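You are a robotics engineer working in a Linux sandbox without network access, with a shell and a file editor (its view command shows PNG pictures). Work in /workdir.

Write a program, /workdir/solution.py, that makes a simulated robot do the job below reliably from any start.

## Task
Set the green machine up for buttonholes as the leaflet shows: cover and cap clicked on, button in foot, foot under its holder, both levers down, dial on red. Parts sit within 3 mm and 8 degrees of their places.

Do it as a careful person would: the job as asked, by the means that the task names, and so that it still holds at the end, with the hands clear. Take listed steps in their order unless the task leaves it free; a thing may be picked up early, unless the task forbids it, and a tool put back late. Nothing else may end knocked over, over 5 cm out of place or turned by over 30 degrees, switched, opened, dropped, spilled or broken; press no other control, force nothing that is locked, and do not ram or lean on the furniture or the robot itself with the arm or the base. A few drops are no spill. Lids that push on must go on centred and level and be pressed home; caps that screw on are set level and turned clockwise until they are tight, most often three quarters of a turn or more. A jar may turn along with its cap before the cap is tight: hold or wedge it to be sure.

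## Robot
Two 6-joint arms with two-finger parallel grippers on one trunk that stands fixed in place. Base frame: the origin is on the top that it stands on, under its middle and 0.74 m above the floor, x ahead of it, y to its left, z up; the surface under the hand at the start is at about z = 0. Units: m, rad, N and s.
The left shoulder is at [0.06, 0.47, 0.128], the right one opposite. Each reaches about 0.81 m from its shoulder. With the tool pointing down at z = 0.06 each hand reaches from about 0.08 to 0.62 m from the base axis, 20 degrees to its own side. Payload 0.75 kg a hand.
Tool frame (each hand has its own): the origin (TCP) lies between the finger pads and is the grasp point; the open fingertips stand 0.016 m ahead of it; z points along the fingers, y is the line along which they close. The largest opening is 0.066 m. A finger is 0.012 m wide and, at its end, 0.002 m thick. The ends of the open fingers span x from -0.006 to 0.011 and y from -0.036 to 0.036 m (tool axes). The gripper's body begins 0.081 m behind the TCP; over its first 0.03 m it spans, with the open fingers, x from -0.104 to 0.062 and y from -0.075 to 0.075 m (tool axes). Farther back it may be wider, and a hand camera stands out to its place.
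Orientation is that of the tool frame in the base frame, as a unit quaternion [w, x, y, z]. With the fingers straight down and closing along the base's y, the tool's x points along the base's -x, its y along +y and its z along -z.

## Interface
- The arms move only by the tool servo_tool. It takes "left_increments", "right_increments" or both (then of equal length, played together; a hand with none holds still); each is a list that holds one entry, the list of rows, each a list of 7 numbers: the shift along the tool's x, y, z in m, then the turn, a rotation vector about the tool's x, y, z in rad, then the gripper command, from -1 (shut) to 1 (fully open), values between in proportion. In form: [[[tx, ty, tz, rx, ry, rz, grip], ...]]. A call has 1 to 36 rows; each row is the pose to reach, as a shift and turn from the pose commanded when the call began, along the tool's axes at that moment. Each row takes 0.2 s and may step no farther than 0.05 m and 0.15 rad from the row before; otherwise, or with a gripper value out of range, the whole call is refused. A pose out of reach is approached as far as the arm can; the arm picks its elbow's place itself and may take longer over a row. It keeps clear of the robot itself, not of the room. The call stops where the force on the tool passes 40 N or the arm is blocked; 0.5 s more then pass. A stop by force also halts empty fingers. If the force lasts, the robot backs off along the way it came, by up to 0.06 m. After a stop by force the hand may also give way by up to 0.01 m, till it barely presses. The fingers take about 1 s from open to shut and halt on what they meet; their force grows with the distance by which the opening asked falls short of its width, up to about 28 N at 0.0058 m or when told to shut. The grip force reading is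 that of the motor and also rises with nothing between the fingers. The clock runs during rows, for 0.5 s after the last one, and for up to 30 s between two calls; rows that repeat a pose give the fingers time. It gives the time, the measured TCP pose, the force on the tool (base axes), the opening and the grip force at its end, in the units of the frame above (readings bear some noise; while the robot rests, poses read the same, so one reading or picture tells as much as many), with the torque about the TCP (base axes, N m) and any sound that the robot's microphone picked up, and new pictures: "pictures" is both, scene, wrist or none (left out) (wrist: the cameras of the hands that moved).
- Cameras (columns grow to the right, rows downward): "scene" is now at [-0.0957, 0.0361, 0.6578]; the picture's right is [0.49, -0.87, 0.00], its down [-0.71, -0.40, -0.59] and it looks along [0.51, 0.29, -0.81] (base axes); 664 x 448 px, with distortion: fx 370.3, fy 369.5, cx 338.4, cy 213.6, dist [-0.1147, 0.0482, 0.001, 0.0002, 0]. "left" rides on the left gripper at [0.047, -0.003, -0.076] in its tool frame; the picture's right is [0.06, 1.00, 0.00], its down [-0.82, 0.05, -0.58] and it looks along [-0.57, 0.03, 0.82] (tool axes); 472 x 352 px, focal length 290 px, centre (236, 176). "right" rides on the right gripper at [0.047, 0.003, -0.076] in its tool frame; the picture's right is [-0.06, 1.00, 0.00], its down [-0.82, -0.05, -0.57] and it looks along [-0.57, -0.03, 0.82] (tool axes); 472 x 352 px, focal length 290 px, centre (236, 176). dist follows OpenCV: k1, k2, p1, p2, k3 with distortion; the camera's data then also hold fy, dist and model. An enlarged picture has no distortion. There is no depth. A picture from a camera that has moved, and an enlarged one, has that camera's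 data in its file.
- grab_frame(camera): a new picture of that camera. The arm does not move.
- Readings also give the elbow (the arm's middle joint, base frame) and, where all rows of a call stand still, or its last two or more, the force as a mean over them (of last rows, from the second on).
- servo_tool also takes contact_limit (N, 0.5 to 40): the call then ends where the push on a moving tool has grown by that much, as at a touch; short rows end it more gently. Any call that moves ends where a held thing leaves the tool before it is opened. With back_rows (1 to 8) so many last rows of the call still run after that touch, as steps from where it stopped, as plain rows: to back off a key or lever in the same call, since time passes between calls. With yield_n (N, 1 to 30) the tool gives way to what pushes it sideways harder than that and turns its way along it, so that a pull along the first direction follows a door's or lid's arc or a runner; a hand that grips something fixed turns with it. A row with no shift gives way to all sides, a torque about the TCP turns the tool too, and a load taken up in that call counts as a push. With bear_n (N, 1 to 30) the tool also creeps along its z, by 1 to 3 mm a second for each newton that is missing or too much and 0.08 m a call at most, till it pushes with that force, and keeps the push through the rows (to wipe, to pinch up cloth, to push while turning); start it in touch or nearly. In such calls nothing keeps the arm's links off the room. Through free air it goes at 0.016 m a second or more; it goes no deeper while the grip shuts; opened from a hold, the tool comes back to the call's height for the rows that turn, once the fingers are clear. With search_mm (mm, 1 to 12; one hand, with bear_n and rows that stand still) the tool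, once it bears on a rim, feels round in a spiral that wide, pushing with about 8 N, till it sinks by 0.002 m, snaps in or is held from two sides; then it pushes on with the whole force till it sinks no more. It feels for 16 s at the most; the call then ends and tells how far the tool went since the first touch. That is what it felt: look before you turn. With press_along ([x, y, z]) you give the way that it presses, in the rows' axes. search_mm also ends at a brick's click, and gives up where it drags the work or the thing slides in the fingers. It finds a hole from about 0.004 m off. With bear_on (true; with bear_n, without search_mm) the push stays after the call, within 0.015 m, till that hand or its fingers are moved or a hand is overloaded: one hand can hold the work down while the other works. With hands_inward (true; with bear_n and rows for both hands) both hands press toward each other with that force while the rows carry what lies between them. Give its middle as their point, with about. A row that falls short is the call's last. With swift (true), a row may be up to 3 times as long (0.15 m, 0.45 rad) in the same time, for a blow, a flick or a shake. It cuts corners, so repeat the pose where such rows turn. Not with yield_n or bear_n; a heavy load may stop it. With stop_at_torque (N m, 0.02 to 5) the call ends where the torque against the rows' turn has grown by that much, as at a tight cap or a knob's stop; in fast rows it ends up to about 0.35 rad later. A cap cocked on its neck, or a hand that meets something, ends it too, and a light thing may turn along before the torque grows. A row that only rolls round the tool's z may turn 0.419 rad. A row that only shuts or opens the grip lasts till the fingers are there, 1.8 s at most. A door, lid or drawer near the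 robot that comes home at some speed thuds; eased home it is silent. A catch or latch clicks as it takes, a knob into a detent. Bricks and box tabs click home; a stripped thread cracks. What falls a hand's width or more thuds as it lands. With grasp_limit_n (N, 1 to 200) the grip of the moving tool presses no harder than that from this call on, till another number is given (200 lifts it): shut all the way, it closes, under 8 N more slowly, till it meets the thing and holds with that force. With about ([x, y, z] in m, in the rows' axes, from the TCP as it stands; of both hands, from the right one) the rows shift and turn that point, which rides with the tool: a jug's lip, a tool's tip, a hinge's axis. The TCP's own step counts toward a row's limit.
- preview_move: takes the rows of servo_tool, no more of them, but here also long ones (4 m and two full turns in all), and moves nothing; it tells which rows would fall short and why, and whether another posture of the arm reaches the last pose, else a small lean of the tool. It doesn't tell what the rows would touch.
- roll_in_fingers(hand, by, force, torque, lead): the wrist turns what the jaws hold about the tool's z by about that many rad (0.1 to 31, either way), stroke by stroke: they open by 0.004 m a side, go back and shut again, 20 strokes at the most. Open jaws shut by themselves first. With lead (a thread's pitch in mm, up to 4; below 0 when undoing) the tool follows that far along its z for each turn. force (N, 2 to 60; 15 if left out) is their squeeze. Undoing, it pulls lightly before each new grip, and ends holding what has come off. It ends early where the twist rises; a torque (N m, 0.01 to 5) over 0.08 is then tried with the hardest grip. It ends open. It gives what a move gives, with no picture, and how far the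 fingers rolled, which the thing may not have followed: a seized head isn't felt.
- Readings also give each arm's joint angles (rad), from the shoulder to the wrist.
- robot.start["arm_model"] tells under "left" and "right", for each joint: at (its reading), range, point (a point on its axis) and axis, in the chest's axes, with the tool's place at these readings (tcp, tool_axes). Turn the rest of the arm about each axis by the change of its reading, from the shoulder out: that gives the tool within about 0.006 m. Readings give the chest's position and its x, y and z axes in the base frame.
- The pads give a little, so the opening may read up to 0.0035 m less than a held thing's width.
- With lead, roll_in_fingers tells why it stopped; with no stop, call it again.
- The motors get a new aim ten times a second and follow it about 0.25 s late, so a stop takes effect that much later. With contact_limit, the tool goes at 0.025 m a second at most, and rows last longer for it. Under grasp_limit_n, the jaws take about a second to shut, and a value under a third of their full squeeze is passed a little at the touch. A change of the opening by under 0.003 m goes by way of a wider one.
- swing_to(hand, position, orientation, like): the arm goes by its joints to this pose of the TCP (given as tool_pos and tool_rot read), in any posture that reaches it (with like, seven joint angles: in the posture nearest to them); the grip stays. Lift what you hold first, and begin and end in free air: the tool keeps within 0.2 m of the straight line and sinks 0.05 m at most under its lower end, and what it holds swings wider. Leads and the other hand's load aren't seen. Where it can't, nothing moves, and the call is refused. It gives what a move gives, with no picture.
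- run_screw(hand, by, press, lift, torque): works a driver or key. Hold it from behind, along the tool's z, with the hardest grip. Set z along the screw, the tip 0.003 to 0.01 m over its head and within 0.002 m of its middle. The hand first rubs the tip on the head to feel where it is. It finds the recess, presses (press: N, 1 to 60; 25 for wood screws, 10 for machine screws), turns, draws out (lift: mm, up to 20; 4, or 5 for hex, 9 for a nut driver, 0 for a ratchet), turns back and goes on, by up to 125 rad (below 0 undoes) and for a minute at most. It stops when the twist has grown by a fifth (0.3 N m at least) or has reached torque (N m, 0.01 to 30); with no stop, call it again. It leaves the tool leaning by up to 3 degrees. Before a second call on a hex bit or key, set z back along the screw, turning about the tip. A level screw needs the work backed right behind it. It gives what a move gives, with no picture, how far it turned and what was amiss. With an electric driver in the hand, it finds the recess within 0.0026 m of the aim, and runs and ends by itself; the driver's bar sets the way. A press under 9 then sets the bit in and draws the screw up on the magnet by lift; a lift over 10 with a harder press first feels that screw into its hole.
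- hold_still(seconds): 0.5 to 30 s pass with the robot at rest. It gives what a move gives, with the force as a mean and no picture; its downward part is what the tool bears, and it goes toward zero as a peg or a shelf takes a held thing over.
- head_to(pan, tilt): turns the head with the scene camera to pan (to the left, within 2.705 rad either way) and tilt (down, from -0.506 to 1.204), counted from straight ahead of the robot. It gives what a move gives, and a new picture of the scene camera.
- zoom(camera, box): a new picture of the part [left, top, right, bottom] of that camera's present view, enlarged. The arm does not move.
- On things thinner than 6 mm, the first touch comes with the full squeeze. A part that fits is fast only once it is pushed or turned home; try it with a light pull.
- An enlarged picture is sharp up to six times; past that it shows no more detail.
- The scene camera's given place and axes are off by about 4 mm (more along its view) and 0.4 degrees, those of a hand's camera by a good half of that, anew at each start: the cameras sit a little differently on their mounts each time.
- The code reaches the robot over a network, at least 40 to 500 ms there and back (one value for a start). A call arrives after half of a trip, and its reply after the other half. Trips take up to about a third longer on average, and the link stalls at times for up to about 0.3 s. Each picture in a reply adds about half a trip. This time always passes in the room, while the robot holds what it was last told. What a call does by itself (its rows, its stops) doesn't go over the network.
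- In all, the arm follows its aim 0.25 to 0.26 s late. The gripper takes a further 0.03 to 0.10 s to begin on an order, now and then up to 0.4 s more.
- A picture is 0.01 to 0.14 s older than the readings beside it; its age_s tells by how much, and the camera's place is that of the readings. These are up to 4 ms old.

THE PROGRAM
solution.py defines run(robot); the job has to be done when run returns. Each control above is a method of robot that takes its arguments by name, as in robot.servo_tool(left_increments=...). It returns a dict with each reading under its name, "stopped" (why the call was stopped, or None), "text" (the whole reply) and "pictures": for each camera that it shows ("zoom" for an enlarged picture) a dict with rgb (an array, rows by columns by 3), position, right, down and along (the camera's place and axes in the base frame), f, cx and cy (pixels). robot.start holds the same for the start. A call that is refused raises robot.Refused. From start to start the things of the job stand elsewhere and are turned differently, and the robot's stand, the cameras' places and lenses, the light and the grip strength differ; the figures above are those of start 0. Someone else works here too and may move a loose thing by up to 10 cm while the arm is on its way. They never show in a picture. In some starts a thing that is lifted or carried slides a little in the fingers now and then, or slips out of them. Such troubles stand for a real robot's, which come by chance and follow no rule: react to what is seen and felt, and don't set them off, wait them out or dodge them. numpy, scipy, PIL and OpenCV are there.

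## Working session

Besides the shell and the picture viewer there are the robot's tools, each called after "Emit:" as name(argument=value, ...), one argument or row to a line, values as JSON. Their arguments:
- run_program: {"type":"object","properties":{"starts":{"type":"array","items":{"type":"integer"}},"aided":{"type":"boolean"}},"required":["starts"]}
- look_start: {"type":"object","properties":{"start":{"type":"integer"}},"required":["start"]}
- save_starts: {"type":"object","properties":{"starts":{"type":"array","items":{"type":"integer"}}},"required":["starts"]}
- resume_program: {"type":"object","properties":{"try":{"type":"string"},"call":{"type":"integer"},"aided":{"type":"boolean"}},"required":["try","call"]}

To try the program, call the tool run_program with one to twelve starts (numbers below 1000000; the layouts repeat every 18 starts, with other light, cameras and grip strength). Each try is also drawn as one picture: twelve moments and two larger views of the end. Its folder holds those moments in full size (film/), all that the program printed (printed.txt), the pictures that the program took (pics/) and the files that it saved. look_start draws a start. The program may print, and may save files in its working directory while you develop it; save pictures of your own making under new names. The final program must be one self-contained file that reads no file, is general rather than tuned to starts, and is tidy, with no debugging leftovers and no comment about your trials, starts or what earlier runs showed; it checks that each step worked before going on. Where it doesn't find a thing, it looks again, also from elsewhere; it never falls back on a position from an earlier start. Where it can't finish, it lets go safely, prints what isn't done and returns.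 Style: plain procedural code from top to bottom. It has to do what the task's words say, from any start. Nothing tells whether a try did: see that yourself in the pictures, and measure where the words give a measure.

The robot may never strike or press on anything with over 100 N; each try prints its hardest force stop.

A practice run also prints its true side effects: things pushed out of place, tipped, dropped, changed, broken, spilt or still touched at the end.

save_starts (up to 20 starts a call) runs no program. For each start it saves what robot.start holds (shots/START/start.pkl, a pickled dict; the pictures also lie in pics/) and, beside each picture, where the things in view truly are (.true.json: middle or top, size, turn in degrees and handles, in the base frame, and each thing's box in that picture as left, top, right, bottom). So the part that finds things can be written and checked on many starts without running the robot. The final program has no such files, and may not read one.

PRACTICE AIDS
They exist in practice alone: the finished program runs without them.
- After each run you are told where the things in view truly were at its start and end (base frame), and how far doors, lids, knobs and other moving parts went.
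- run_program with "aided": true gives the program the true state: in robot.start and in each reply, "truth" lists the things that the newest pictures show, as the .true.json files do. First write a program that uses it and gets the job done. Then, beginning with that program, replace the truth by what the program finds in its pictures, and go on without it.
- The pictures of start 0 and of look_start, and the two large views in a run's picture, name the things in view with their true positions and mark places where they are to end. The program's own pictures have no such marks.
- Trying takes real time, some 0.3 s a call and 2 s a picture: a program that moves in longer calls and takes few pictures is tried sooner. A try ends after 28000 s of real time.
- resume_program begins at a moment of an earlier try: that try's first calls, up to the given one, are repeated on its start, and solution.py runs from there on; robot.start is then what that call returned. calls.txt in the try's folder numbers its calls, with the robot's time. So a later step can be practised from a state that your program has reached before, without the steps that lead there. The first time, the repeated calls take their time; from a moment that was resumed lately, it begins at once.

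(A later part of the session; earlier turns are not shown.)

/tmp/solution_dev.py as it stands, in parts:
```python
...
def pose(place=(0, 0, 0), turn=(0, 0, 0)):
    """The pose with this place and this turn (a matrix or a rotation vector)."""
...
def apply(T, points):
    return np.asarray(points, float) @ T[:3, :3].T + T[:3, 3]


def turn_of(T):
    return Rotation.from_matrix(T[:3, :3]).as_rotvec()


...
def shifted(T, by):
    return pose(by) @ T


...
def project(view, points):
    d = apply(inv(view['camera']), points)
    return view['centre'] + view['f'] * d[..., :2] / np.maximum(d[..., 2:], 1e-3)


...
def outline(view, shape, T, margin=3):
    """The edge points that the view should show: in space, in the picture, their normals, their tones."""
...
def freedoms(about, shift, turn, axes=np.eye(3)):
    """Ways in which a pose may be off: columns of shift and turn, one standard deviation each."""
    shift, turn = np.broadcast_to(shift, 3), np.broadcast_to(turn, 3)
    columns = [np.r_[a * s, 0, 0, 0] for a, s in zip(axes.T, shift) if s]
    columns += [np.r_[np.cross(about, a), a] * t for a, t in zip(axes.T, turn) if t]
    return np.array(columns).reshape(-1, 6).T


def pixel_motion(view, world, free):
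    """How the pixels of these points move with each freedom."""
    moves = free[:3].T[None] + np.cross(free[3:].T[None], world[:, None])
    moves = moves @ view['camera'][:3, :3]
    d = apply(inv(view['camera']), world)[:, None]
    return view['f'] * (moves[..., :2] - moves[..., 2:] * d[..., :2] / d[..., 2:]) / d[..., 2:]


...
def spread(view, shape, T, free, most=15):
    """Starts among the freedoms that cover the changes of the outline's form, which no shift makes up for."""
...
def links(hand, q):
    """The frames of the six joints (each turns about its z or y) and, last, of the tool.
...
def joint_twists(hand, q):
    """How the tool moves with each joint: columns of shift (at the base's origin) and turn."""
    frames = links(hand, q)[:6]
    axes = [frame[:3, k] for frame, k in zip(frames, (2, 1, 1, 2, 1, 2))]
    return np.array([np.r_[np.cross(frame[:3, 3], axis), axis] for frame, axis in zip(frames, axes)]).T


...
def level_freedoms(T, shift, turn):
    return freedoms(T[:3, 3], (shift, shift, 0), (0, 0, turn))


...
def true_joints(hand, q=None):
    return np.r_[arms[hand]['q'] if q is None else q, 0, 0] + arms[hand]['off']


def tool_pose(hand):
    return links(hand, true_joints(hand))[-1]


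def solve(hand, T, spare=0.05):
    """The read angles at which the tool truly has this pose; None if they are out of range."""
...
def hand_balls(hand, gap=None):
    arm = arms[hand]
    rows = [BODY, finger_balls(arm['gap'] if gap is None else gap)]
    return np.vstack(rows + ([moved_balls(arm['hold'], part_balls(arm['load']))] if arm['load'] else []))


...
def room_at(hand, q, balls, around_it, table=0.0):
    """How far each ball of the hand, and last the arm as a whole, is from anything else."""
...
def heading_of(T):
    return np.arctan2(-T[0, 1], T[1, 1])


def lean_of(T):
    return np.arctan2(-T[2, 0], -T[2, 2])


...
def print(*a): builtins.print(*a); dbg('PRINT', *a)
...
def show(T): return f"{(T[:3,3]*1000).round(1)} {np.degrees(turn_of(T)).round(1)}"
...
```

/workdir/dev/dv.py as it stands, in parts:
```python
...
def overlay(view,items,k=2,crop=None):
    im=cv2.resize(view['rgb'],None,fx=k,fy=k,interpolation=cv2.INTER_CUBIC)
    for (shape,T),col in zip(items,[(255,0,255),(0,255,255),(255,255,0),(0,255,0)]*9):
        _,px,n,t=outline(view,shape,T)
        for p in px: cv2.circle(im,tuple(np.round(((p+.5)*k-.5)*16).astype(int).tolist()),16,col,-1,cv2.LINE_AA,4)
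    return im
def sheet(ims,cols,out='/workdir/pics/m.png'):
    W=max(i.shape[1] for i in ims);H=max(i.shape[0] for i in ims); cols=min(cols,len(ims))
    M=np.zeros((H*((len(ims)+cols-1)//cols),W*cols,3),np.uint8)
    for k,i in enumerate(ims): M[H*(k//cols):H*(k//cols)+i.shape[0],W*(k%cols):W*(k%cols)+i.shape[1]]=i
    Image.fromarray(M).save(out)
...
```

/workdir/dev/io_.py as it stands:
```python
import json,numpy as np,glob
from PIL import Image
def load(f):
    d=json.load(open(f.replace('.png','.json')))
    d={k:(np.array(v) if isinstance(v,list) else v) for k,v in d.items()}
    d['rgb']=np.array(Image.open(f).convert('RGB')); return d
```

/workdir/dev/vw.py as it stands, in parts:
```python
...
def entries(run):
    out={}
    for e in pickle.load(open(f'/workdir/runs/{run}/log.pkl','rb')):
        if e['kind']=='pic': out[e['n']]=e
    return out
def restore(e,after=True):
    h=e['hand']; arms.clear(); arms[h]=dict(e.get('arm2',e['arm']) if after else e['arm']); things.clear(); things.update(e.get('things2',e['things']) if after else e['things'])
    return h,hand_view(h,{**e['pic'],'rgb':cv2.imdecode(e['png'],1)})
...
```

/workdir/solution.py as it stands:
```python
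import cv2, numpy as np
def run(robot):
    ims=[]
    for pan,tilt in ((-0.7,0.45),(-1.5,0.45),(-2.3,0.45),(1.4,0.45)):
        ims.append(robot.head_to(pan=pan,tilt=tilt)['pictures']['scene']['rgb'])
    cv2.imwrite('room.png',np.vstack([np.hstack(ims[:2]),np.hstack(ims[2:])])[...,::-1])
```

View /workdir/runs/020_start5/room.png

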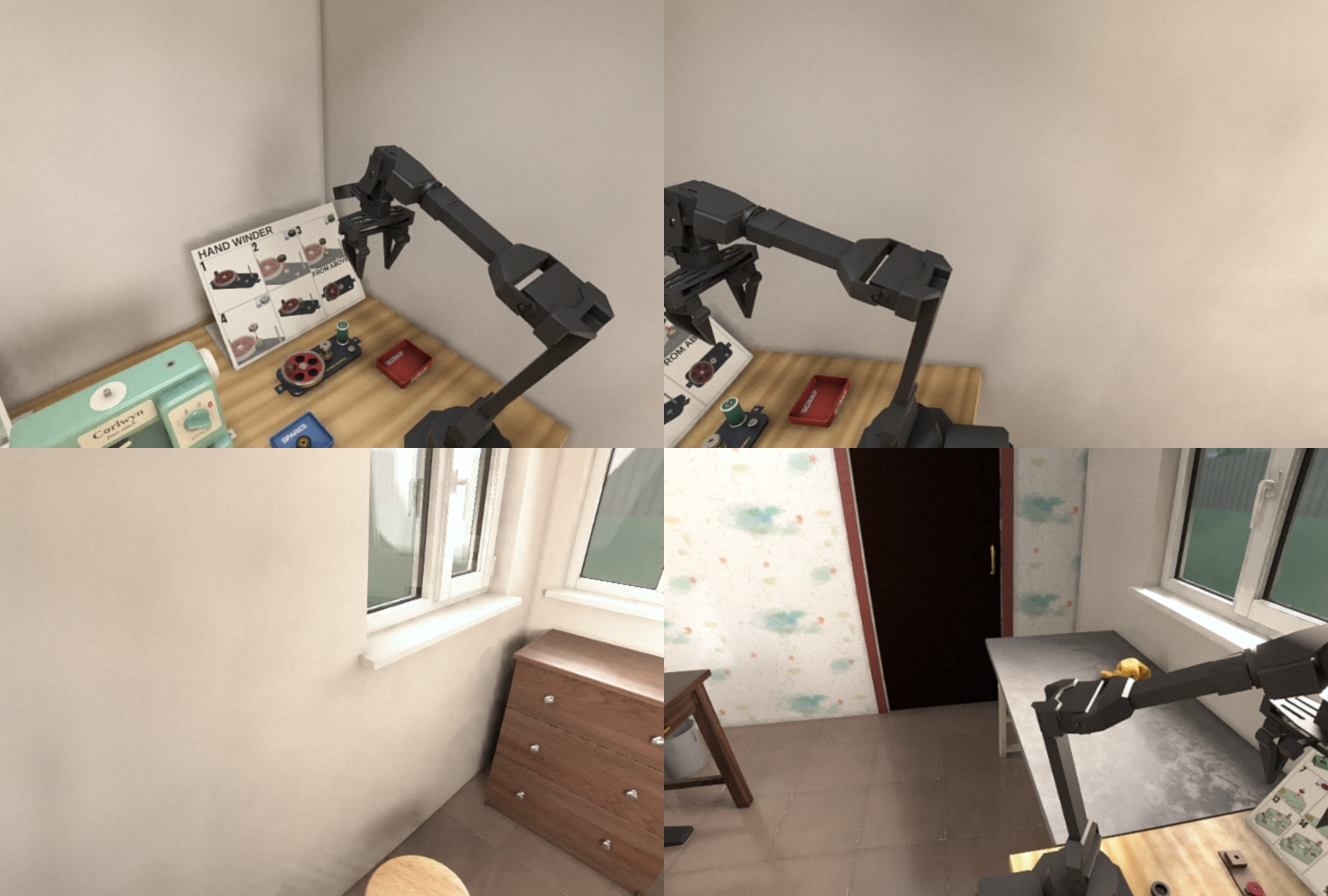

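View /workdir/runs/020_start0/room.png

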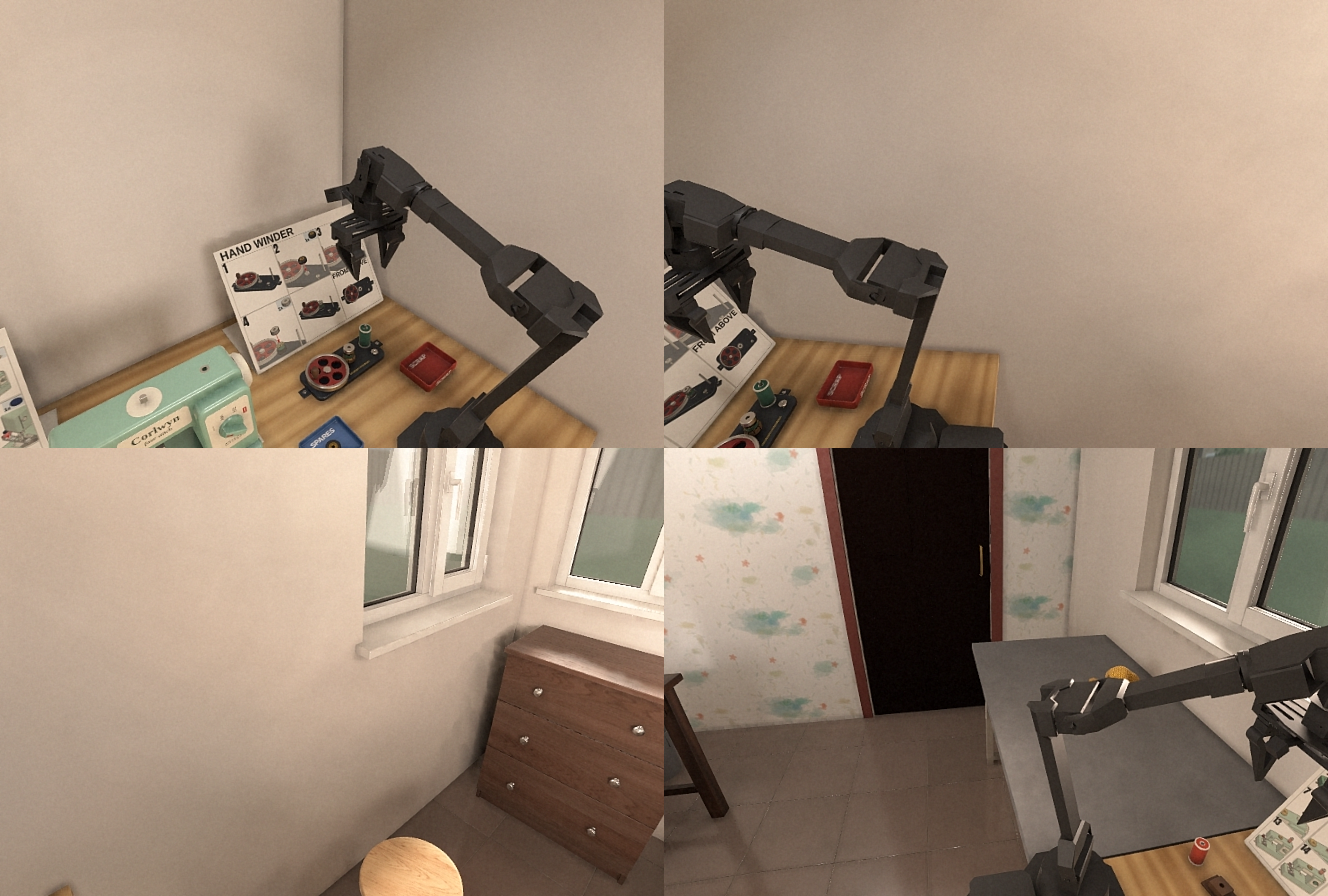

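```bash
cd /workdir && cp /tmp/solution_dev.py solution.py
grep -v "^    ! .* taken" runs/019_start0/detail.txt | awk '/== spindle/,0' | cut -c1-220 | head -20; cat dev/pl.py dev/fake.py dev/vw.py dev/vz.py
```

```text
== spindle t None
  #35 sight spindle 0.80 tool [ 0.7 -0.6  0.2] 0.2 at [232.4 240.2   0. ] 0 truth [231.  239.7] z0 yaw-90 tilt0
  #36 sight spindle 0.78 tool [-0.1  0.3 -0.4] 0.1 at [232.3 240.4   0. ] 0 truth [231.  239.7] z0 yaw-90 tilt0
  #37 feel 0.84 gap 24.4 d [0.8 0.1 0.5] [-0.1  0.7 -0. ] at [232.8 241.2  28. ] yaw0 tilt0.6 truth [231.  240.7] z28 yaw-90 tilt0
  took spindle ('left', False) lean -13
  #38 feel 0.85 gap 24.4 d [-0.  -0.2  0.2] [ 0. -0.  0.] at [191.  -30.1  31.1] yaw-0 tilt0.2 truth [191.  -30.3] z31 yaw-91 tilt1
  over [189.5 -30.    4.7] tilt 0.2 lag [  2. -12. -13.   5.  11.   3.]
  down [189.2 -29.5  -0.7] tilt 0.5 lag [  1. -15. -10.   7.   4.   0.]
  release [189.2 -29.5  -0.7] tilt 0.5 lag [  1. -15. -10.   7.   4.   0.]
  #39 sight spindle 0.85 tool [ 0.4 -0.3 -0.3] 0.1 at [188.8 -29.7   0. ] -0 truth [189.  -30.3] z0 yaw-90 tilt0
PRINT spindle: no free way for the left arm
PRINT spindle: no free way for the left arm
PRINT spindle: no free way for the left arm
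PRINT spindle: no free way for the left arm
PRINT spindle: no free way for the left arm
PRINT Stopped: the step with the spindle kept failing. Not done: spindle, felt, reel, cap, foot, lifter, button, trip, dial.
PRINT no free way for the left arm
from tiles import *
import time,json
class R: pass
def setup(s):
    things.clear(); things['stands']=np.eye(4)
    for h in OTHER: arms[h]={'off':np.zeros(8),'q':PARKED.copy(),'load':None,'gap':.066}
    T={t['name']:t for t in json.load(open(f'/workdir/shots/{s}/pics/000_scene.true.json'))['things']}
    things['machine']=things['others']=machine_true(s)
    things.update({n:things['machine']@control_pose(n,0) for n in ('lifter','trip','dial')})
    for n in NAMES:
        P=true_pose(n,T)
        if P is not None: things[n]=P
    if 'leaflet' in things: things['leaflet']=things['leaflet']@LEAFLET_SLANT
    if s==15: things['spindle']=pose([.526,.04,0])
if __name__=='__main__':
  import tiles,dv
  for s in map(int,sys.argv[1:]):
    setup(s); out=[]; t0=time.time()
    for n in ['basket','bobbin','cover','cam','spindle','felt','reel','cap','foot','button']:
        if n in things:
          try:
            then=fitting_grips(n); p=plan_pick(n,then)
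            txt=f"{n}[{len(placings(n))}]"+('X' if p is None else f"{p['hand'][0]}{p['grip'][2]}"+('' if p['grip'][3]==GRIPS[n][0] else '*'))
            if p and not p['fits']:
                S=stand_for(n,p['hand'],inv(p['grasp'])@things[n],p['width'],then); txt+=f">({S[0,3]:.2f},{S[1,3]:.2f},{np.degrees(yaw_of(S)):.0f})"
          except Trouble as e: txt=f'{n}:noroom'
          out.append(txt)
        things[n]=seat_of(n)
    print(s,' '.join(out),f'{time.time()-t0:.0f}s',flush=True)
# dry run with a kinematic stand-in robot, to catch plain errors
import pickle,sys,numpy as np,time
ns={}; exec(compile(open('/workdir/solution.py').read(),'solution.py','exec'),ns); globals().update({k:v for k,v in ns.items() if not k.startswith('__')})
class Fake:
    class Refused(Exception): pass
    def __init__(s,n):
        s.start=pickle.load(open(f'/workdir/shots/{n}/start.pkl','rb')); s.r=dict(s.start); s.e=pickle.load(open(f'/workdir/runs/009_start{n}/log.pkl','rb'))[0]; s.k=0; s.rows=0
        s.T={h:links(h,np.delete(s.r[h+'_joint angles'],2)*MIRROR[h])[-1] for h in OTHER}
    def head_to(s,**k): s.k=0; return {**s.r,'pictures':{'scene':s.e['pics'][0]}}
    def zoom(s,**k): s.k+=1; return {'pictures':{'zoom':s.e['pics'][[5,1,2,3,4][(s.k-1)%5]]}}
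    def grab_frame(s,camera): return s.r
    def servo_tool(s,**k):
        for h in OTHER:
            if h+'_increments' in k:
                rows=k[h+'_increments'][0]; assert 1<=len(rows)<=36; P=np.eye(4); s.rows+=len(rows)+2.5
                for r in rows:
                    Q=pose(r[:3],r[3:6]); d,a=gap_between(P,Q); assert d<=.05 and a<=.15,(d,a); P=Q
                s.T[h]=s.T[h]@P; q=joints_for(h,s.T[h]); s.r[h+'_joint angles']=np.insert(q*MIRROR[h],2,0); s.r[h+'_tool_pos']=s.T[h][:3,3]; s.r[h+'_tool_rot']=np.roll(Rotation.from_matrix(s.T[h][:3,:3]).as_quat(),1); s.r['text']='t: 0'; s.r[h+'_finger_gap']=(rows[-1][6]+1)*.033 or W[0]
        return s.r
W=[0]
ns['clicked']=lambda s:min(a['gap'] for a in ns['arms'].values())<.01; ns['sight']=lambda *a,**k:1.0; ns['feel']=lambda *a:1.0; ns['check_seat']=lambda *a:None
_pp=ns['plan_pick']
def pp(*a):
    p=_pp(*a)
    if p: W[0]=p['width']
    return p
ns['plan_pick']=pp
ns['read_control']=lambda h,n: 1.0 if np.allclose(ns['things'][n],ns['things']['machine']@ns['control_pose'](n,1)) else 0.0
f=Fake(int(sys.argv[1])); t=time.time(); run(f); print('cpu',time.time()-t,'robot s',f.rows*.2)
# python vw.py RUN cols scale n1 n2 ... : hand pictures with the models as estimated afterwards
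from dv import *
def entries(run):
    out={}
    for e in pickle.load(open(f'/workdir/runs/{run}/log.pkl','rb')):
        if e['kind']=='pic': out[e['n']]=e
    return out
def restore(e,after=True):
    h=e['hand']; arms.clear(); arms[h]=dict(e.get('arm2',e['arm']) if after else e['arm']); things.clear(); things.update(e.get('things2',e['things']) if after else e['things'])
    return h,hand_view(h,{**e['pic'],'rgb':cv2.imdecode(e['png'],1)})
def drawn(e,k=1,plain=False):
    h,v=restore(e); a=arms[h]
    items=[(SHAPES[n],T) for n,T in things.items() if n not in ('stands','others','leaflet',a['load'])]
    if a['load']: items=[(SHAPES[a['load']],part_pose(h))]+items
    im=overlay(v,[] if plain else items,k); cv2.putText(im,f"#{e['n']}",(3,16),0,.6,(255,255,0),2); return im
if __name__=='__main__':
    cols,k=int(sys.argv[1]),float(sys.argv[2]); ims=[]
    for a in sys.argv[3:]:
        if '_' in a: E=entries(a)
        else: ims.append(drawn(E[int(a.rstrip('p'))],k,a.endswith('p')))
    sheet(ims,cols)
# python vz.py cols scale half RUN n.. : crops round the held part / named part
from vw import *
cols,k,half=int(sys.argv[1]),float(sys.argv[2]),int(sys.argv[3]); ims=[]
for a in sys.argv[4:]:
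    if '_' in a: E=entries(a); continue
    a,*name=a.split(':'); e=E[int(a.rstrip('p'))]; im=drawn(e,k,a.endswith('p')); h,v=restore(e)
    c=project(v,(things[name[0]] if name else part_pose(h))[:3,3])*k; r=int(half*k)
    im=np.pad(im,((r,r),(r,r),(0,0)))[int(c[1]):int(c[1])+2*r,int(c[0]):int(c[0])+2*r].copy(); cv2.putText(im,a,(3,16),0,.6,(255,255,0),2); ims.append(im)
sheet(ims,cols)
```

```bash
cd /workdir && cat dev/dv.py dev/tiles.py && cat > dev/rt.py <<'EOF'
# python rt.py RUN n : room at the pose of picture n and along retreats
from vw import *
E=entries(sys.argv[1]); e=E[int(sys.argv[2])]; h,v=restore(e)
a=arms[h]; print(a['q'],a['gap'],tool_pose(h)[:3,3],lean_of(tool_pose(h))/DEG,heading_of(tool_pose(h))/DEG)
balls=hand_balls(h)
def rep(q):
    out=[]
    for n,T in things.items():
        r=room_at(h,q,balls,[(SHAPES[n],T)],-1)
        if r.min()<0.03: out.append((n,int(r.argmin()),len(r),round(r.min()*1000,1)))
    return out
print(rep(a['q']),rep(PARKED))
T=tool_pose(h)
for d in (Z,-T[:3,2]):
    for far in (.005,.01,.02,.03,.06,.1):
        q=solve(h,shifted(T,d*far)); print(far,None if q is None else (q.round(2),rep(q)))
EOF
cd dev && python rt.py 019_start0 39
```

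```text
import sys,glob,os,pickle,json; sys.path.insert(0,'/workdir/dev')
from io_ import load
from PIL import Image
import numpy as np
np.set_printoptions(suppress=True,precision=3,linewidth=160)
for f in sorted(glob.glob('/workdir/src/[a-y]_*.py')): exec(compile(open(f).read(),f,'exec'))
def overlay(view,items,k=2,crop=None):
    im=cv2.resize(view['rgb'],None,fx=k,fy=k,interpolation=cv2.INTER_CUBIC)
    for (shape,T),col in zip(items,[(255,0,255),(0,255,255),(255,255,0),(0,255,0)]*9):
        _,px,n,t=outline(view,shape,T)
        for p in px: cv2.circle(im,tuple(np.round(((p+.5)*k-.5)*16).astype(int).tolist()),16,col,-1,cv2.LINE_AA,4)
    return im
def sheet(ims,cols,out='/workdir/pics/m.png'):
    W=max(i.shape[1] for i in ims);H=max(i.shape[0] for i in ims); cols=min(cols,len(ims))
    M=np.zeros((H*((len(ims)+cols-1)//cols),W*cols,3),np.uint8)
    for k,i in enumerate(ims): M[H*(k//cols):H*(k//cols)+i.shape[0],W*(k%cols):W*(k%cols)+i.shape[1]]=i
    Image.fromarray(M).save(out)
def lview(f):
    p=load(f); return make_view(p,camera_of(p))
def show(T): return f"{(T[:3,3]*1000).round(2)} {np.degrees(turn_of(T)).round(2)}"
def ortho(v,ax,val,r0,r1,k=8,T=np.eye(4),grid=10):
    """plane axis=val (mm); horizontal range r0 of the first other axis, vertical r1 (upwards)"""
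    o=[i for i in range(3) if i!=ax]
    a=np.arange(r0[0],r0[1],np.sign(r0[1]-r0[0])/k); b=np.arange(r1[1],r1[0],-np.sign(r1[1]-r1[0])/k)
    P=np.zeros((len(b),len(a),3)); P[...,ax]=val; P[...,o[0]]=a[None]; P[...,o[1]]=b[:,None]
    px=project(v,apply(T,P/1000)).astype(np.float32)
    im=cv2.remap(v['rgb'],px[...,0],px[...,1],cv2.INTER_CUBIC)
    im=np.clip(im*(170/np.percentile(im,90)),0,255).astype(np.uint8); g=im.copy()
    for t in range(-1000,1000,grid):
        if min(r0)<t<max(r0): c=int(abs(t-r0[0])*k); cv2.line(g,(c,0),(c,9999),(0,0,255)); cv2.putText(im,str(t),(c+1,12),0,.4,(255,255,0));cv2.putText(g,str(t),(c+1,12),0,.4,(255,255,0))
        if min(r1)<t<max(r1): c=int(abs(r1[1]-t)*k); cv2.line(g,(0,c),(9999,c),(0,0,255)); cv2.putText(im,str(t),(1,c-1),0,.4,(255,255,0));cv2.putText(g,str(t),(1,c-1),0,.4,(255,255,0))
    return cv2.addWeighted(im,.65,g,.35,0)
from calib import *
NAMES={'basket':'black bobbin basket','bobbin':'plastic bobbin','cover':'smoked well cover','cam':'yellow buttonhole cam','spindle':'long spool spindle','felt':'red felt washer','reel':'silk reel','cap':'reel cap','foot':'grey sliding foot','button':'coat button','rest':'small parts rest','leaflet':'buttonhole leaflet'}
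def true_pose(n,T):
    t=T.get(NAMES[n])
    if t is None: return None
    P=pose([*t['centre'][:2],t['foot_top_z'][0]],Z*(t['yaw']+90)*DEG)
    return P@pose({'basket':[0,0.0025,0],'foot':[0,-0.0022,0]}.get(n,[0,0,0]))
STARTS=[0,1,2,3,5,6,7,8,12,15,16,17]
def data(s):
    e=pickle.load(open(f'/workdir/runs/009_start{s}/log.pkl','rb'))[0]
    return [make_view(p,camera_of(p)) for p in e['pics'][1:]],e['truth']
if __name__=='__main__':
  out={}
  for s in STARTS:
    vs,T=data(s); E=[]; B=[]
    for n in SHAPES:
        P=true_pose(n,T)
        if P is not None:
            E.append((n,P))
    c=vs[0]['camera']; fr=freedoms(c[:3,3],0.005,0.008)
    # all parts as one model, self-occlusion resolved for this camera
    rows=[]
    for n,P in E:
        sh=SHAPES[n]; eye=apply(inv(P),c[:3,3]); e=sh['edges']; keep=(e[:,15]!=0)|~hidden(sh,e[:,:3].copy(),eye)
        rows.append(moved(e[keep],P))
    M=model(rows)
    F,m,_=max((fit(v,M,np.eye(4),fr,25) for v in vs[:4]),key=lambda f:f[1])
    F,m,left=refine(vs[:4],M,F,fr,None,(8,6,4,3,2,2,2))
    print(s,round(m,2),show(inv(F)@c@inv(pose(turn=c[:3,:3]))),(c[:3,3]*1000).round(1),' '.join(f"{n}:{refine(vs[:4],SHAPES[n],F@P,freedoms(P[:3,3],(.001,.001,0),0))[1]:.2f}" for n,P in E))
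    out[s]=inv(F)@c
  pickle.dump(out,open('scenecams.pkl','wb'))
def mosaic(s):
    e=pickle.load(open(f'/workdir/runs/009_start{s}/log.pkl','rb'))[0]
    vs=[make_view(p,camera_of(p)) for p in e['pics']]
    return vs[0],stitched(vs[0],vs[1:]),e['truth']
def machine_true(s):
    off={4:(.05,.05),5:(.05,.05),10:(.05,.05),16:(.05,0)}.get(s,(0,0))
    return pose([.3038+off[0],.0321+off[1],0])
[-1.38   0.547  1.311  0.137  1.203  1.997] 0.0393 [ 0.176 -0.025  0.07 ] -11.315434678870137 159.51276764792587
[('stands', 152, 286, np.float64(15.4)), ('spindle', 192, 286, np.float64(17.0))] []
0.005 (array([-1.38,  0.54,  1.3 ,  0.14,  1.22,  2.  ]), [('stands', 152, 286, np.float64(15.4)), ('spindle', 192, 286, np.float64(17.0))])
0.01 (array([-1.38,  0.54,  1.29,  0.14,  1.23,  2.  ]), [('stands', 152, 286, np.float64(15.4)), ('spindle', 192, 286, np.float64(17.0))])
0.02 (array([-1.38,  0.53,  1.28,  0.13,  1.26,  2.01]), [('stands', 152, 286, np.float64(15.4)), ('spindle', 192, 286, np.float64(17.0))])
0.03 (array([-1.38,  0.52,  1.25,  0.13,  1.28,  2.01]), [('stands', 152, 286, np.float64(15.4)), ('spindle', 192, 286, np.float64(17.0))])
0.06 (array([-1.38,  0.5 ,  1.19,  0.13,  1.37,  2.03]), [('stands', 152, 286, np.float64(15.4))])
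0.1 (array([-1.38,  0.49,  1.07,  0.12,  1.5 ,  2.05]), [('stands', 152, 286, np.float64(15.4))])
0.005 (array([-1.38,  0.54,  1.31,  0.14,  1.21,  2.  ]), [('stands', 152, 286, np.float64(14.4)), ('spindle', 192, 286, np.float64(17.2))])
0.01 (array([-1.38,  0.53,  1.3 ,  0.14,  1.23,  2.  ]), [('stands', 152, 286, np.float64(13.5)), ('spindle', 192, 286, np.float64(17.5))])
0.02 (array([-1.39,  0.52,  1.29,  0.13,  1.25,  2.  ]), [('stands', 152, 286, np.float64(11.7)), ('spindle', 192, 286, np.float64(18.2))])
0.03 (array([-1.39,  0.51,  1.27,  0.13,  1.28,  2.  ]), [('stands', 152, 286, np.float64(9.8)), ('spindle', 240, 286, np.float64(18.9))])
0.06 (array([-1.4 ,  0.48,  1.22,  0.13,  1.36,  2.01]), [('stands', 152, 286, np.float64(4.3))])
0.1 (array([-1.42,  0.46,  1.13,  0.13,  1.48,  2.01]), [('stands', 152, 286, np.float64(-2.7))])
```

```bash
cd /workdir/dev && python vw.py 3 0.9 019_start5 55p 55 54 && cd .. && grep -v "^    ! .* taken" runs/019_start3/detail.txt | grep -v "hardest press" | awk '/== foot/,0' | cut -c1-200 | head -70
```

```text
== foot t 869.5
  #87 sight foot 0.84 tool [ 0.9  1.7 -3.2] 0.5 at [206.5  98.2   0. ] -161 truth [206.9  95.4] z0 yaw-161 tilt0
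  #88 sight foot 0.82 tool [ 0.  -0.1  0. ] 0.0 at [206.5  98.2   0. ] -161 truth [206.9  95.4] z0 yaw-161 tilt0
  #89 feel 0.79 gap 20.1 d [0.1 0.  0.2] [ 0.1 -0.1 -0.1] at [206.2  98.9  32. ] yaw-161 tilt0.1 truth [205.9  96.4] z32 yaw-161 tilt0
  took foot ('left', False) lean -12
  #90 feel 0.80 gap 20.1 d [0.1 0.1 0. ] [ 0.1 -0.2 -0.1] at [219.5 210.2  28.8] yaw-0 tilt0.3 truth [219.9 212.4] z28 yaw0 tilt0
  over [219.6 210.2   4.9] tilt 0.3 lag [ -1. -20.  -6.   4.   1.  -4.]
  down [218.5 211.9  -0. ] tilt 0.7 lag [  0. -28.  -6.   4.   1.  -1.]
  release [218.5 211.9  -0. ] tilt 0.7 lag [  0. -28.  -6.   4.   1.  -1.]
  #91 sight foot 0.88 tool [-0.1  0.1 -0.5] 0.1 at [218.4 212.3   0. ] -0 truth [218.9 214.4] z0 yaw0 tilt0
  #92 sight foot 0.69 tool [ 0.  -0.4  0.2] 0.1 at [218.4 212.6   0. ] -0 truth [218.9 214.4] z0 yaw0 tilt0
  #93 sight foot 0.69 tool [-0.   0.   0.1] 0.0 at [218.6 212.4   0. ] 0 truth [218.9 214.4] z0 yaw0 tilt0
  #94 feel 0.73 gap 20.1 d [ 0.7  0.2 -0.6] [-0.1  0.5  0.1] at [218.3 212.6  28.8] yaw-0 tilt0.2 truth [218.9 214.4] z28 yaw0 tilt0
  took foot ('left', True) lean -42
  #95 feel 0.71 gap 20.1 d [ 0.1  0.  -0.2] [-0.   0.1  0. ] at [367.1  97.1  77.8] yaw-0 tilt0.6 truth [368.9  99.4] z77 yaw0 tilt1
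  #95 sight machine 0.86 tool [-0.1  0.5  1.2] 0.2 
  #96 feel 0.65 gap 20.1 d [ 0.1 -0.   0. ] [ 0.1 -0.  -0.1] at [367.4  34.7  74. ] yaw0 tilt0.4 truth [368.9  36.4] z72 yaw0 tilt1
  #96 sight machine 0.69 tool [-0.1  0.1 -0. ] 0.0 
  over [0.6 0.1 3.1] tilt 0.4 lag [  3. -11.  -4.   5.   1.  -1.]
  down [ 0.4 -0.2  1.1] tilt 0.4 lag [  3. -20.  -4.   5.  -1.  -1.]
  release [ 0.4 -0.2  1.1] tilt 0.4 lag [  3. -20.  -4.   5.  -1.  -1.]
  #97 sight machine 0.67 tool [0.2 0.  0.1] 0.1 
  #97 seat foot met 0.68 [ 1.2 -0.1  0. ] [0.1 0.2 0.1] seat [369.7  34.1  72.4] truth [371.9  35.4] z72 yaw0 tilt0
== lifter t None
  #98 sight machine 0.64 tool [-2.5  0.9  1.7] 0.5 
  #98 control lifter None truth 0.0
    ! 996.0 heard: click
  #99 sight machine 0.72 tool [-0.2  1.5 -0.1] 0.4 
  #99 control lifter 0.996 truth 55.0
== button t None
  #100 sight button 0.82 tool [-1.3  0.1 -0.5] 0.2 at [378.8 279.4  14. ] 96 truth [378.9 278.4] z14 yaw7 tilt0
  #101 sight button 0.84 tool [-0.   0.  -0.1] 0.0 at [378.9 279.3  14. ] -174 truth [378.9 278.4] z14 yaw7 tilt0
  #102 feel 0.61 gap 18.8 d [-0.  -0.   0.2] [-0.  -0.1  0. ] at [378.7 278.   44.2] yaw-174 tilt0.5 truth [378.9 277.4] z44 yaw7 tilt0
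  took button ('left', True) lean -35
  #103 feel 0.78 gap 18.8 d [-0.5  0.1  0.2] [ 0.1 -0.  -0.1] at [422.4  49.7 100.3] yaw36 tilt0.5 truth [423.9  50.4] z101 yaw-143 tilt1
  #103 sight machine 0.70 tool [1.2 0.7 0.3] 0.3 
  #104 feel 0.73 gap 18.8 d [-0.5  0.   0.6] [-0.1 -0.1  0.1] at [418.2  35.3  78.9] yaw36 tilt0.4 truth [418.9  35.4] z80 yaw-143 tilt1
  #104 sight machine 0.66 tool [ 0.1 -0.1  0.3] 0.1 
  over [-0.1  0.5  7.4] tilt 0.4 lag [ 1.  5. -5.  5. -2. -1.]
  down [-0.8  0.8  5.7] tilt 0.6 lag [  0. -19.  -4.   6.   0.  -3.]
  release [-0.8  0.8  5.7] tilt 0.6 lag [  0. -19.  -4.   6.   0.  -3.]
  #105 sight machine 0.70 tool [0.1 0.4 0.3] 0.1 
  #105 seat button met 0.72 [ 1.  -0.6 -0.2] [0.1 0.  0.4] seat [419.2  33.8  75.3] truth [420.9  34.4] z75 yaw-141 tilt0
== trip t None
  #106 sight machine 0.53 tool [-0.1  0.   0.4] 0.1 
  #106 control trip 0.194 truth 0.0
  #107 sight machine 0.67 tool [ 0.   0.4 -0. ] 0.1 
  #107 control trip 0.992 truth 0.036
== dial t None
  #108 sight machine 0.91 tool [-0.7  0.3 -0.1] 0.1 
  #108 control dial -0.001 truth -60.0
    ! 1116.9 heard: click, click, click
  #109 sight machine 0.53 tool [-0.4  0.6 -0.1] 0.3 
  #109 control dial 1.005 truth 60.0
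```

View /workdir/pics/m.png

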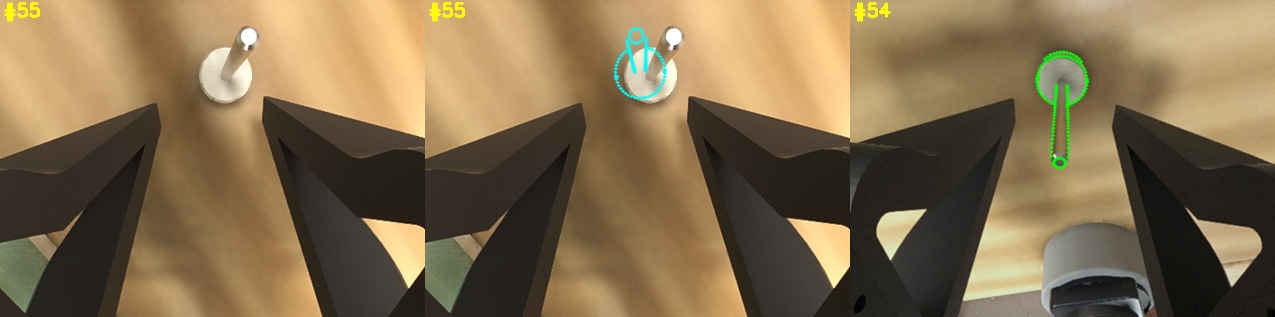

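```bash
cd /workdir/dev && cat > t1.py <<'EOF'
from vw import *
E=entries('019_start5')
for n in (55,56,57):
    h,v=restore(E[n],False); arm=arms[h]; T=things['spindle']; shape=SHAPES['spindle']
    root=np.linalg.cholesky(arm['doubt']+np.diag((OFF_DOUBT*.16)**2))
    for s in (.003,.006,.012):
        own=level_freedoms(T,s,0)
        free=np.hstack([-np.hstack([joint_twists(h,true_joints(h)),np.eye(6)[:,:2]])@root,own])
        middle=outline(v,shape,T)[0]
        reach=np.clip(3*np.linalg.norm(pixel_motion(v,middle.mean(0,keepdims=True),free)[0],2),10,110)
        sp=spread(v,shape,T,free)
        f,met,x,_=fit(v,shape,T,free,reach,sp,4)
        print(n,s,round(reach),len(sp),round(met,2),show(f),x.round(1))
    free=freedoms(T[:3,3],.004,.02)
    g=[(shifted(T,(a,b,0)),np.zeros(6)) for a in np.arange(-.012,.013,.003) for b in np.arange(-.012,.013,.003)]
    f,met,x,_=fit(v,shape,T,free,14,g,8); print('grid',round(met,2),show(f))
EOF
python t1.py
```

```text
55 0.003 31 9 0.44 [184.04 -25.29   1.23] [ 0.04 -0.06  0.  ] [-0.2  0.3  0.3 -0.2  0.  -0.   0.7 -0.5 -0.9  1.1]
55 0.006 52 15 0.44 [183.95 -25.28   0.13] [-0.16 -0.21 -0.02] [-0.4 -0.   0.   0.1 -0.1 -0.1  0.2 -0.2 -0.6  0.8]
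55 0.012 99 15 0.44 [183.93 -25.28   0.18] [-0.1  -0.14 -0.01] [-0.2  0.   0.   0.1 -0.1 -0.1  0.1 -0.1 -0.3  0.4]
grid 0.5 [183.94 -25.69   0.23] [-1.25 -0.06 -0.02]
56 0.003 33 15 0.45 [183.84 -25.11   0.82] [ 0.02 -0.06  0.01] [-0.2  0.2  0.2 -0.2  0.  -0.   0.7 -0.6 -0.9  1.2]
56 0.006 55 15 0.45 [183.81 -25.11   0.57] [ 0.   -0.03 -0.  ] [-0.1  0.1  0.1 -0.1 -0.  -0.   0.2 -0.2 -0.6  0.8]
56 0.012 104 15 0.45 [183.84 -25.07   0.32] [-0.1  -0.2  -0.02] [-0.3  0.1  0.1  0.2 -0.  -0.1  0.1 -0.1 -0.4  0.4]
grid 0.46 [183.8  -25.08  -0.06] [-0.26 -0.04 -0.03]
57 0.003 32 9 0.41 [184.23 -25.17   1.56] [ 0.02 -0.09 -0.02] [-0.3  0.4  0.3 -0.2 -0.  -0.   0.7 -0.6 -0.9  1.1]
57 0.006 53 15 0.41 [184.2  -25.17   1.37] [ 0.02 -0.06 -0.02] [-0.1  0.4  0.3 -0.1 -0.1 -0.   0.2 -0.2 -0.6  0.7]
57 0.012 101 15 0.42 [184.23 -25.18   0.85] [-0.09 -0.09 -0.03] [-0.1  0.2  0.1  0.1 -0.2 -0.1  0.1 -0.1 -0.3  0.4]
grid 0.43 [183.46 -25.83  -1.9 ] [-0.96 -0.05 -0.07]
```

```bash
cd /workdir/dev && cat > t1.py <<'EOF'
from vw import *
E=entries('019_start5')
h,v=restore(E[55],False); T=pose([.18394,-.02528,0.0002]); shape=SHAPES['spindle']
c=project(v,apply(T,(0,0,.04)))*5
ims=[overlay(v,it,5)[max(0,int(c[1])-330):int(c[1])+270,int(c[0])-250:int(c[0])+350] for it in ([],[(shape,T)])]
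sheet(ims,2); print(v['camera'][:3,3])
EOF
python t1.py
```

```text
[ 0.197 -0.013  0.163]
```

View /workdir/pics/m.png

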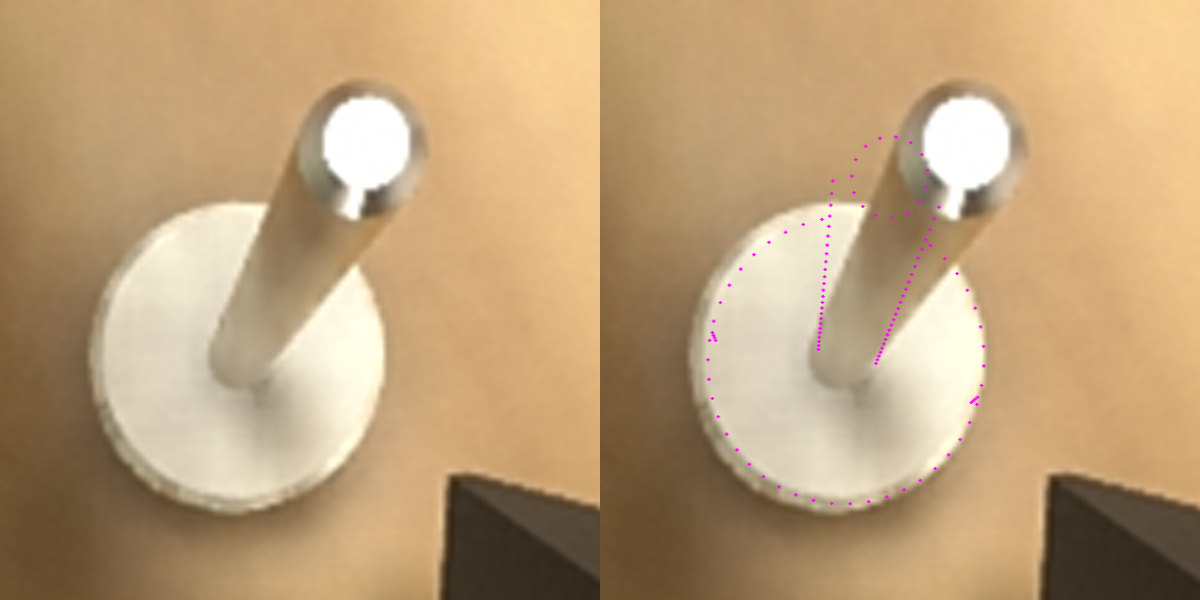

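```bash
cd /workdir/dev && cat > t2.py <<'EOF'
from vw import *
np.set_printoptions(suppress=True,precision=1,linewidth=200)
for run in sys.argv[2:]:
    E=entries(run); print(run)
    for n,e in E.items():
        if e['hand']==sys.argv[1] and 'arm2' in e:
            a=e['arm2']; h=e['hand']
            T=links(h,np.r_[a['q'],0,0]+a['off'])[-1]; T0=links(h,a['q'])[-1]
            print(n,len(e['done']),'q',np.array2string(a['q'],precision=2),'off',np.degrees(a['off'][:6]),a['off'][6:]*1000,'d',(T-T0)[:3,3]*1000,np.degrees(turn_of(T@inv(T0))))
EOF
python t2.py right 019_start5 019_start3; grep "sight" ../runs/019_start5/detail.txt | head -8
```

```text
019_start5
0 0 q [ 1.15 -0.15  1.96 -0.37  0.8  -2.51] off [0. 0. 0. 0. 0. 0.] [0. 0.] d [0. 0. 0.] [0. 0. 0.]
1 0 q [ 1.06  0.05  1.42 -0.06  1.34  0.18] off [-1.1 -1.3 -0.1  4.4  1.3  3.6] [-0.9 -5.2] d [-10.4  -8.1   9. ] [ 3.   4.7 -4. ]
55 4 q [1.25 0.93 0.69 0.01 1.94 0.15] off [-1.1 -1.3 -0.1  4.4  1.3  3.6] [-0.9 -5.2] d [-6.2 -5.6 14.4] [ 0.9  2.7 -4.5]
56 4 q [1.26 0.95 0.69 0.01 1.95 0.15] off [-1.1 -1.3 -0.1  4.4  1.3  3.6] [-0.9 -5.2] d [-6.1 -5.5 14.4] [ 0.9  2.7 -4.5]
57 4 q [1.26 0.95 0.67 0.01 1.95 0.15] off [-1.1 -1.3 -0.1  4.4  1.3  3.6] [-0.9 -5.2] d [-6.1 -5.6 14.4] [ 0.9  2.7 -4.4]
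019_start3
0 0 q [ 1.32 -0.33  2.13 -0.47  0.88 -2.3 ] off [ 0.4 -0.5  0.4  2.1 -0.   1.8] [-4.1 -2.3] d [-12.   -2.7  -2.1] [ 1.4  2.6 -1.5]
1 0 q [ 1.15 -0.15  1.64 -0.14  1.32  0.26] off [-0.2 -0.3 -0.1  2.9 -0.1  2.5] [-3.7 -2. ] d [-11.8   1.1   1.8] [ 2.2  3.1 -2.2]
51 4 q [ 1.38  0.85  0.82 -0.25  1.87 -0.52] off [-0.8 -0.5  0.1  3.3 -0.1  1.7] [-6.3  0.4] d [-9.9  0.5  1.4] [ 1.3  2.4 -2.7]
52 4 q [ 1.38  0.82  0.98 -0.24  1.74 -0.49] off [-0.9 -0.5  0.1  3.3 -0.1  1.7] [-6.5  0.3] d [-10.4   0.8   1.4] [ 1.4  2.4 -3.1]
53 4 q [ 1.38  0.77  1.03 -0.26  1.75 -0.49] off [-0.9 -0.5  0.1  3.3 -0.1  1.7] [-6.5  0.3] d [-10.5   0.6   1.2] [ 1.5  2.4 -3.1]
54 4 q [ 0.98 -0.16  1.64 -0.26  1.29 -2.7 ] off [-0.9 -0.5  0.1  3.3  0.   1.6] [-7.1 -0.1] d [-12.2   0.7   0.3] [ 2.8  2.8 -2. ]
55 4 q [ 0.93 -0.05  1.57 -0.24  1.23 -2.75] off [-0.9 -0.5  0.2  3.4 -0.   1.7] [-6.6 -0.3] d [-11.2   0.6   0.1] [ 3.   2.8 -2.2]
56 4 q [ 0.95 -0.11  1.55 -0.24  1.3  -2.75] off [-0.9 -0.5  0.2  3.5 -0.1  1.7] [-6.5 -0.3] d [-11.7   1.   -0.3] [ 2.9  2.9 -1.9]
64 5 q [ 1.44  0.77  1.   -0.32  1.7  -0.69] off [-0.8 -0.9  0.2  3.4  0.2  1.8] [-5.7  0.3] d [-10.7  -1.1   3.6] [ 1.4  2.6 -3.1]
65 5 q [ 1.42  0.77  1.13 -0.33  1.61 -0.68] off [-0.8 -0.9  0.2  3.4  0.2  1.8] [-5.7  0.2] d [-11.   -1.2   3.1] [ 1.4  2.4 -3.5]
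66 5 q [ 1.38  0.74  1.14 -0.35  1.65 -0.7 ] off [-0.8 -0.9  0.2  3.4  0.2  1.8] [-5.7  0.2] d [-11.1  -1.2   2.8] [ 1.5  2.3 -3.4]
67 5 q [ 0.93 -0.1   1.4  -0.22  1.48 -2.76] off [-0.8 -0.8  0.4  3.4  0.2  1.8] [-4.8  0.3] d [-12.3   0.6   0.6] [ 2.8  2.8 -1.6]
68 5 q [ 0.92 -0.02  1.3  -0.22  1.44 -2.8 ] off [-0.9 -0.8  0.4  3.5  0.2  1.8] [-4.8  0.3] d [-11.6   0.4   0.9] [ 2.9  2.9 -1.5]
69 5 q [ 0.94 -0.12  1.54 -0.22  1.31 -2.75] off [-0.8 -0.8  0.3  3.4  0.2  1.8] [-5.1  0.6] d [-11.8   0.7   0.7] [ 2.9  3.  -1.9]
75 6 q [1.24 0.9  0.66 0.03 2.01 0.17] off [-0.8 -0.5  0.2  3.5  0.1  1.8] [-5.6 -0.1] d [-9.9  0.6  4.2] [ 1.   2.6 -2.4]
76 6 q [1.24 0.85 0.84 0.02 1.89 0.15] off [-0.8 -0.5  0.2  3.5  0.1  1.8] [-5.6 -0.1] d [-10.5   1.    4.3] [ 1.   2.5 -2.8]
77 6 q [1.25 0.8  0.87 0.02 1.89 0.16] off [-0.8 -0.5  0.2  3.5  0.1  1.8] [-5.6 -0.1] d [-10.6   0.8   4.2] [ 0.9  2.6 -2.8]
78 6 q [ 0.97 -0.06  1.2  -0.24  1.62 -2.78] off [-0.8 -0.6  0.2  3.5  0.2  1.8] [-5.7 -0.7] d [-12.3   0.4   0.5] [ 2.7  2.8 -1.1]
79 6 q [ 0.92  0.04  1.12 -0.22  1.58 -2.82] off [-0.9 -0.6  0.2  3.5  0.2  1.8] [-5.9 -0.8] d [-11.8   0.2   0.8] [ 2.8  2.7 -1.1]
80 6 q [ 0.94 -0.08  1.37 -0.23  1.46 -2.78] off [-0.9 -0.6  0.2  3.5  0.2  1.8] [-6.  -0.7] d [-12.2   0.4   0.3] [ 2.9  2.9 -1.5]
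81 7 q [ 1.49  0.91  0.78 -0.54  1.15 -2.1 ] off [-1.  -0.5  0.2  3.5  0.1  1.7] [-6.2 -0.5] d [-5.4 -3.1 -0.7] [ 1.4  3.9 -2.8]
82 7 q [ 1.46  0.97  0.73 -0.55  1.11 -2.1 ] off [-1.  -0.5  0.2  3.5  0.1  1.7] [-6.2 -0.6] d [-5.2 -3.1 -0.8] [ 1.5  3.9 -2.9]
83 7 q [ 1.45  1.03  0.61 -0.54  1.19 -2.17] off [-1.  -0.5  0.2  3.5  0.1  1.7] [-6.2 -0.6] d [-5.6 -2.7 -0.9] [ 1.6  3.9 -2.7]
84 7 q [ 1.02 -0.2   1.49 -0.33  1.37 -2.7 ] off [-0.9 -0.4  0.1  3.4  0.1  1.6] [-5.9 -0.3] d [-11.3   0.7  -1.2] [ 2.7  3.  -1.3]
85 7 q [ 0.95 -0.09  1.43 -0.29  1.29 -2.73] off [-0.9 -0.4  0.2  3.5 -0.   1.5] [-5.8 -0.5] d [-10.5   0.6  -1. ] [ 2.9  3.  -1.4]
86 7 q [ 0.99 -0.16  1.42 -0.31  1.36 -2.73] off [-0.9 -0.4  0.2  3.5 -0.   1.6] [-5.7 -0.6] d [-10.8   0.7  -1.3] [ 2.8  3.  -1.2]
98 9 q [ 1.58  0.49  1.81 -1.6   1.52 -2.57] off [-0.7 -0.4  0.   3.2  0.3  1.5] [-6.2 -1.1] d [ -1.3 -11.9  -5.1] [ 1.8  2.3 -3.1]
99 9 q [ 1.57  0.61  1.78 -1.65  1.51 -1.53] off [-0.7 -0.3 -0.2  3.4  0.2  1.6] [-6.8 -0.2] d [ -0.9 -10.8  -4.3] [ 2.2  2.3 -3.3]
108 12 q [ 1.71  0.29  2.24 -1.52  1.65 -1.69] off [-0.7 -0.3 -0.4  3.5  0.1  1.6] [-7.6 -0.3] d [ -3.4 -11.1  -4.1] [ 1.9  2.  -3.6]
109 12 q [ 1.7   0.29  2.24 -1.53  1.64  0.4 ] off [-0.7 -0.4 -0.3  3.3 -0.1  1.5] [-7.6 -0.5] d [ -3.7 -10.6  -4.3] [ 1.9  2.1 -3.3]
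  #0 sight machine 0.48 tool [0. 0. 0.] 0.0 
  #1 sight machine 0.54 tool [-11.6  -7.3   9. ] 6.8 
  #2 sight machine 0.78 tool [  0.5 -13.5   5.5] 2.1 
  #3 sight machine 0.85 tool [-0.3 -0.4 -1.6] 1.2 
  #4 sight machine 0.82 tool [ 0.4  0.3 -0.2] 0.2 
  #5 sight basket 0.79 tool [-2.7 -1.6  0.8] 0.4 at [220.1 440.    0. ] 121 truth [223.7 441.6] z0 yaw120 tilt0
  #6 sight basket 0.84 tool [-0.2 -0.2 -0.4] 0.1 at [219.8 440.    0. ] 121 truth [223.7 441.6] z0 yaw120 tilt0
  #7 sight basket 0.83 tool [-0.  -0.1  0.1] 0.0 at [220.1 440.1   0. ] 121 truth [223.7 441.6] z0 yaw120 tilt0
```

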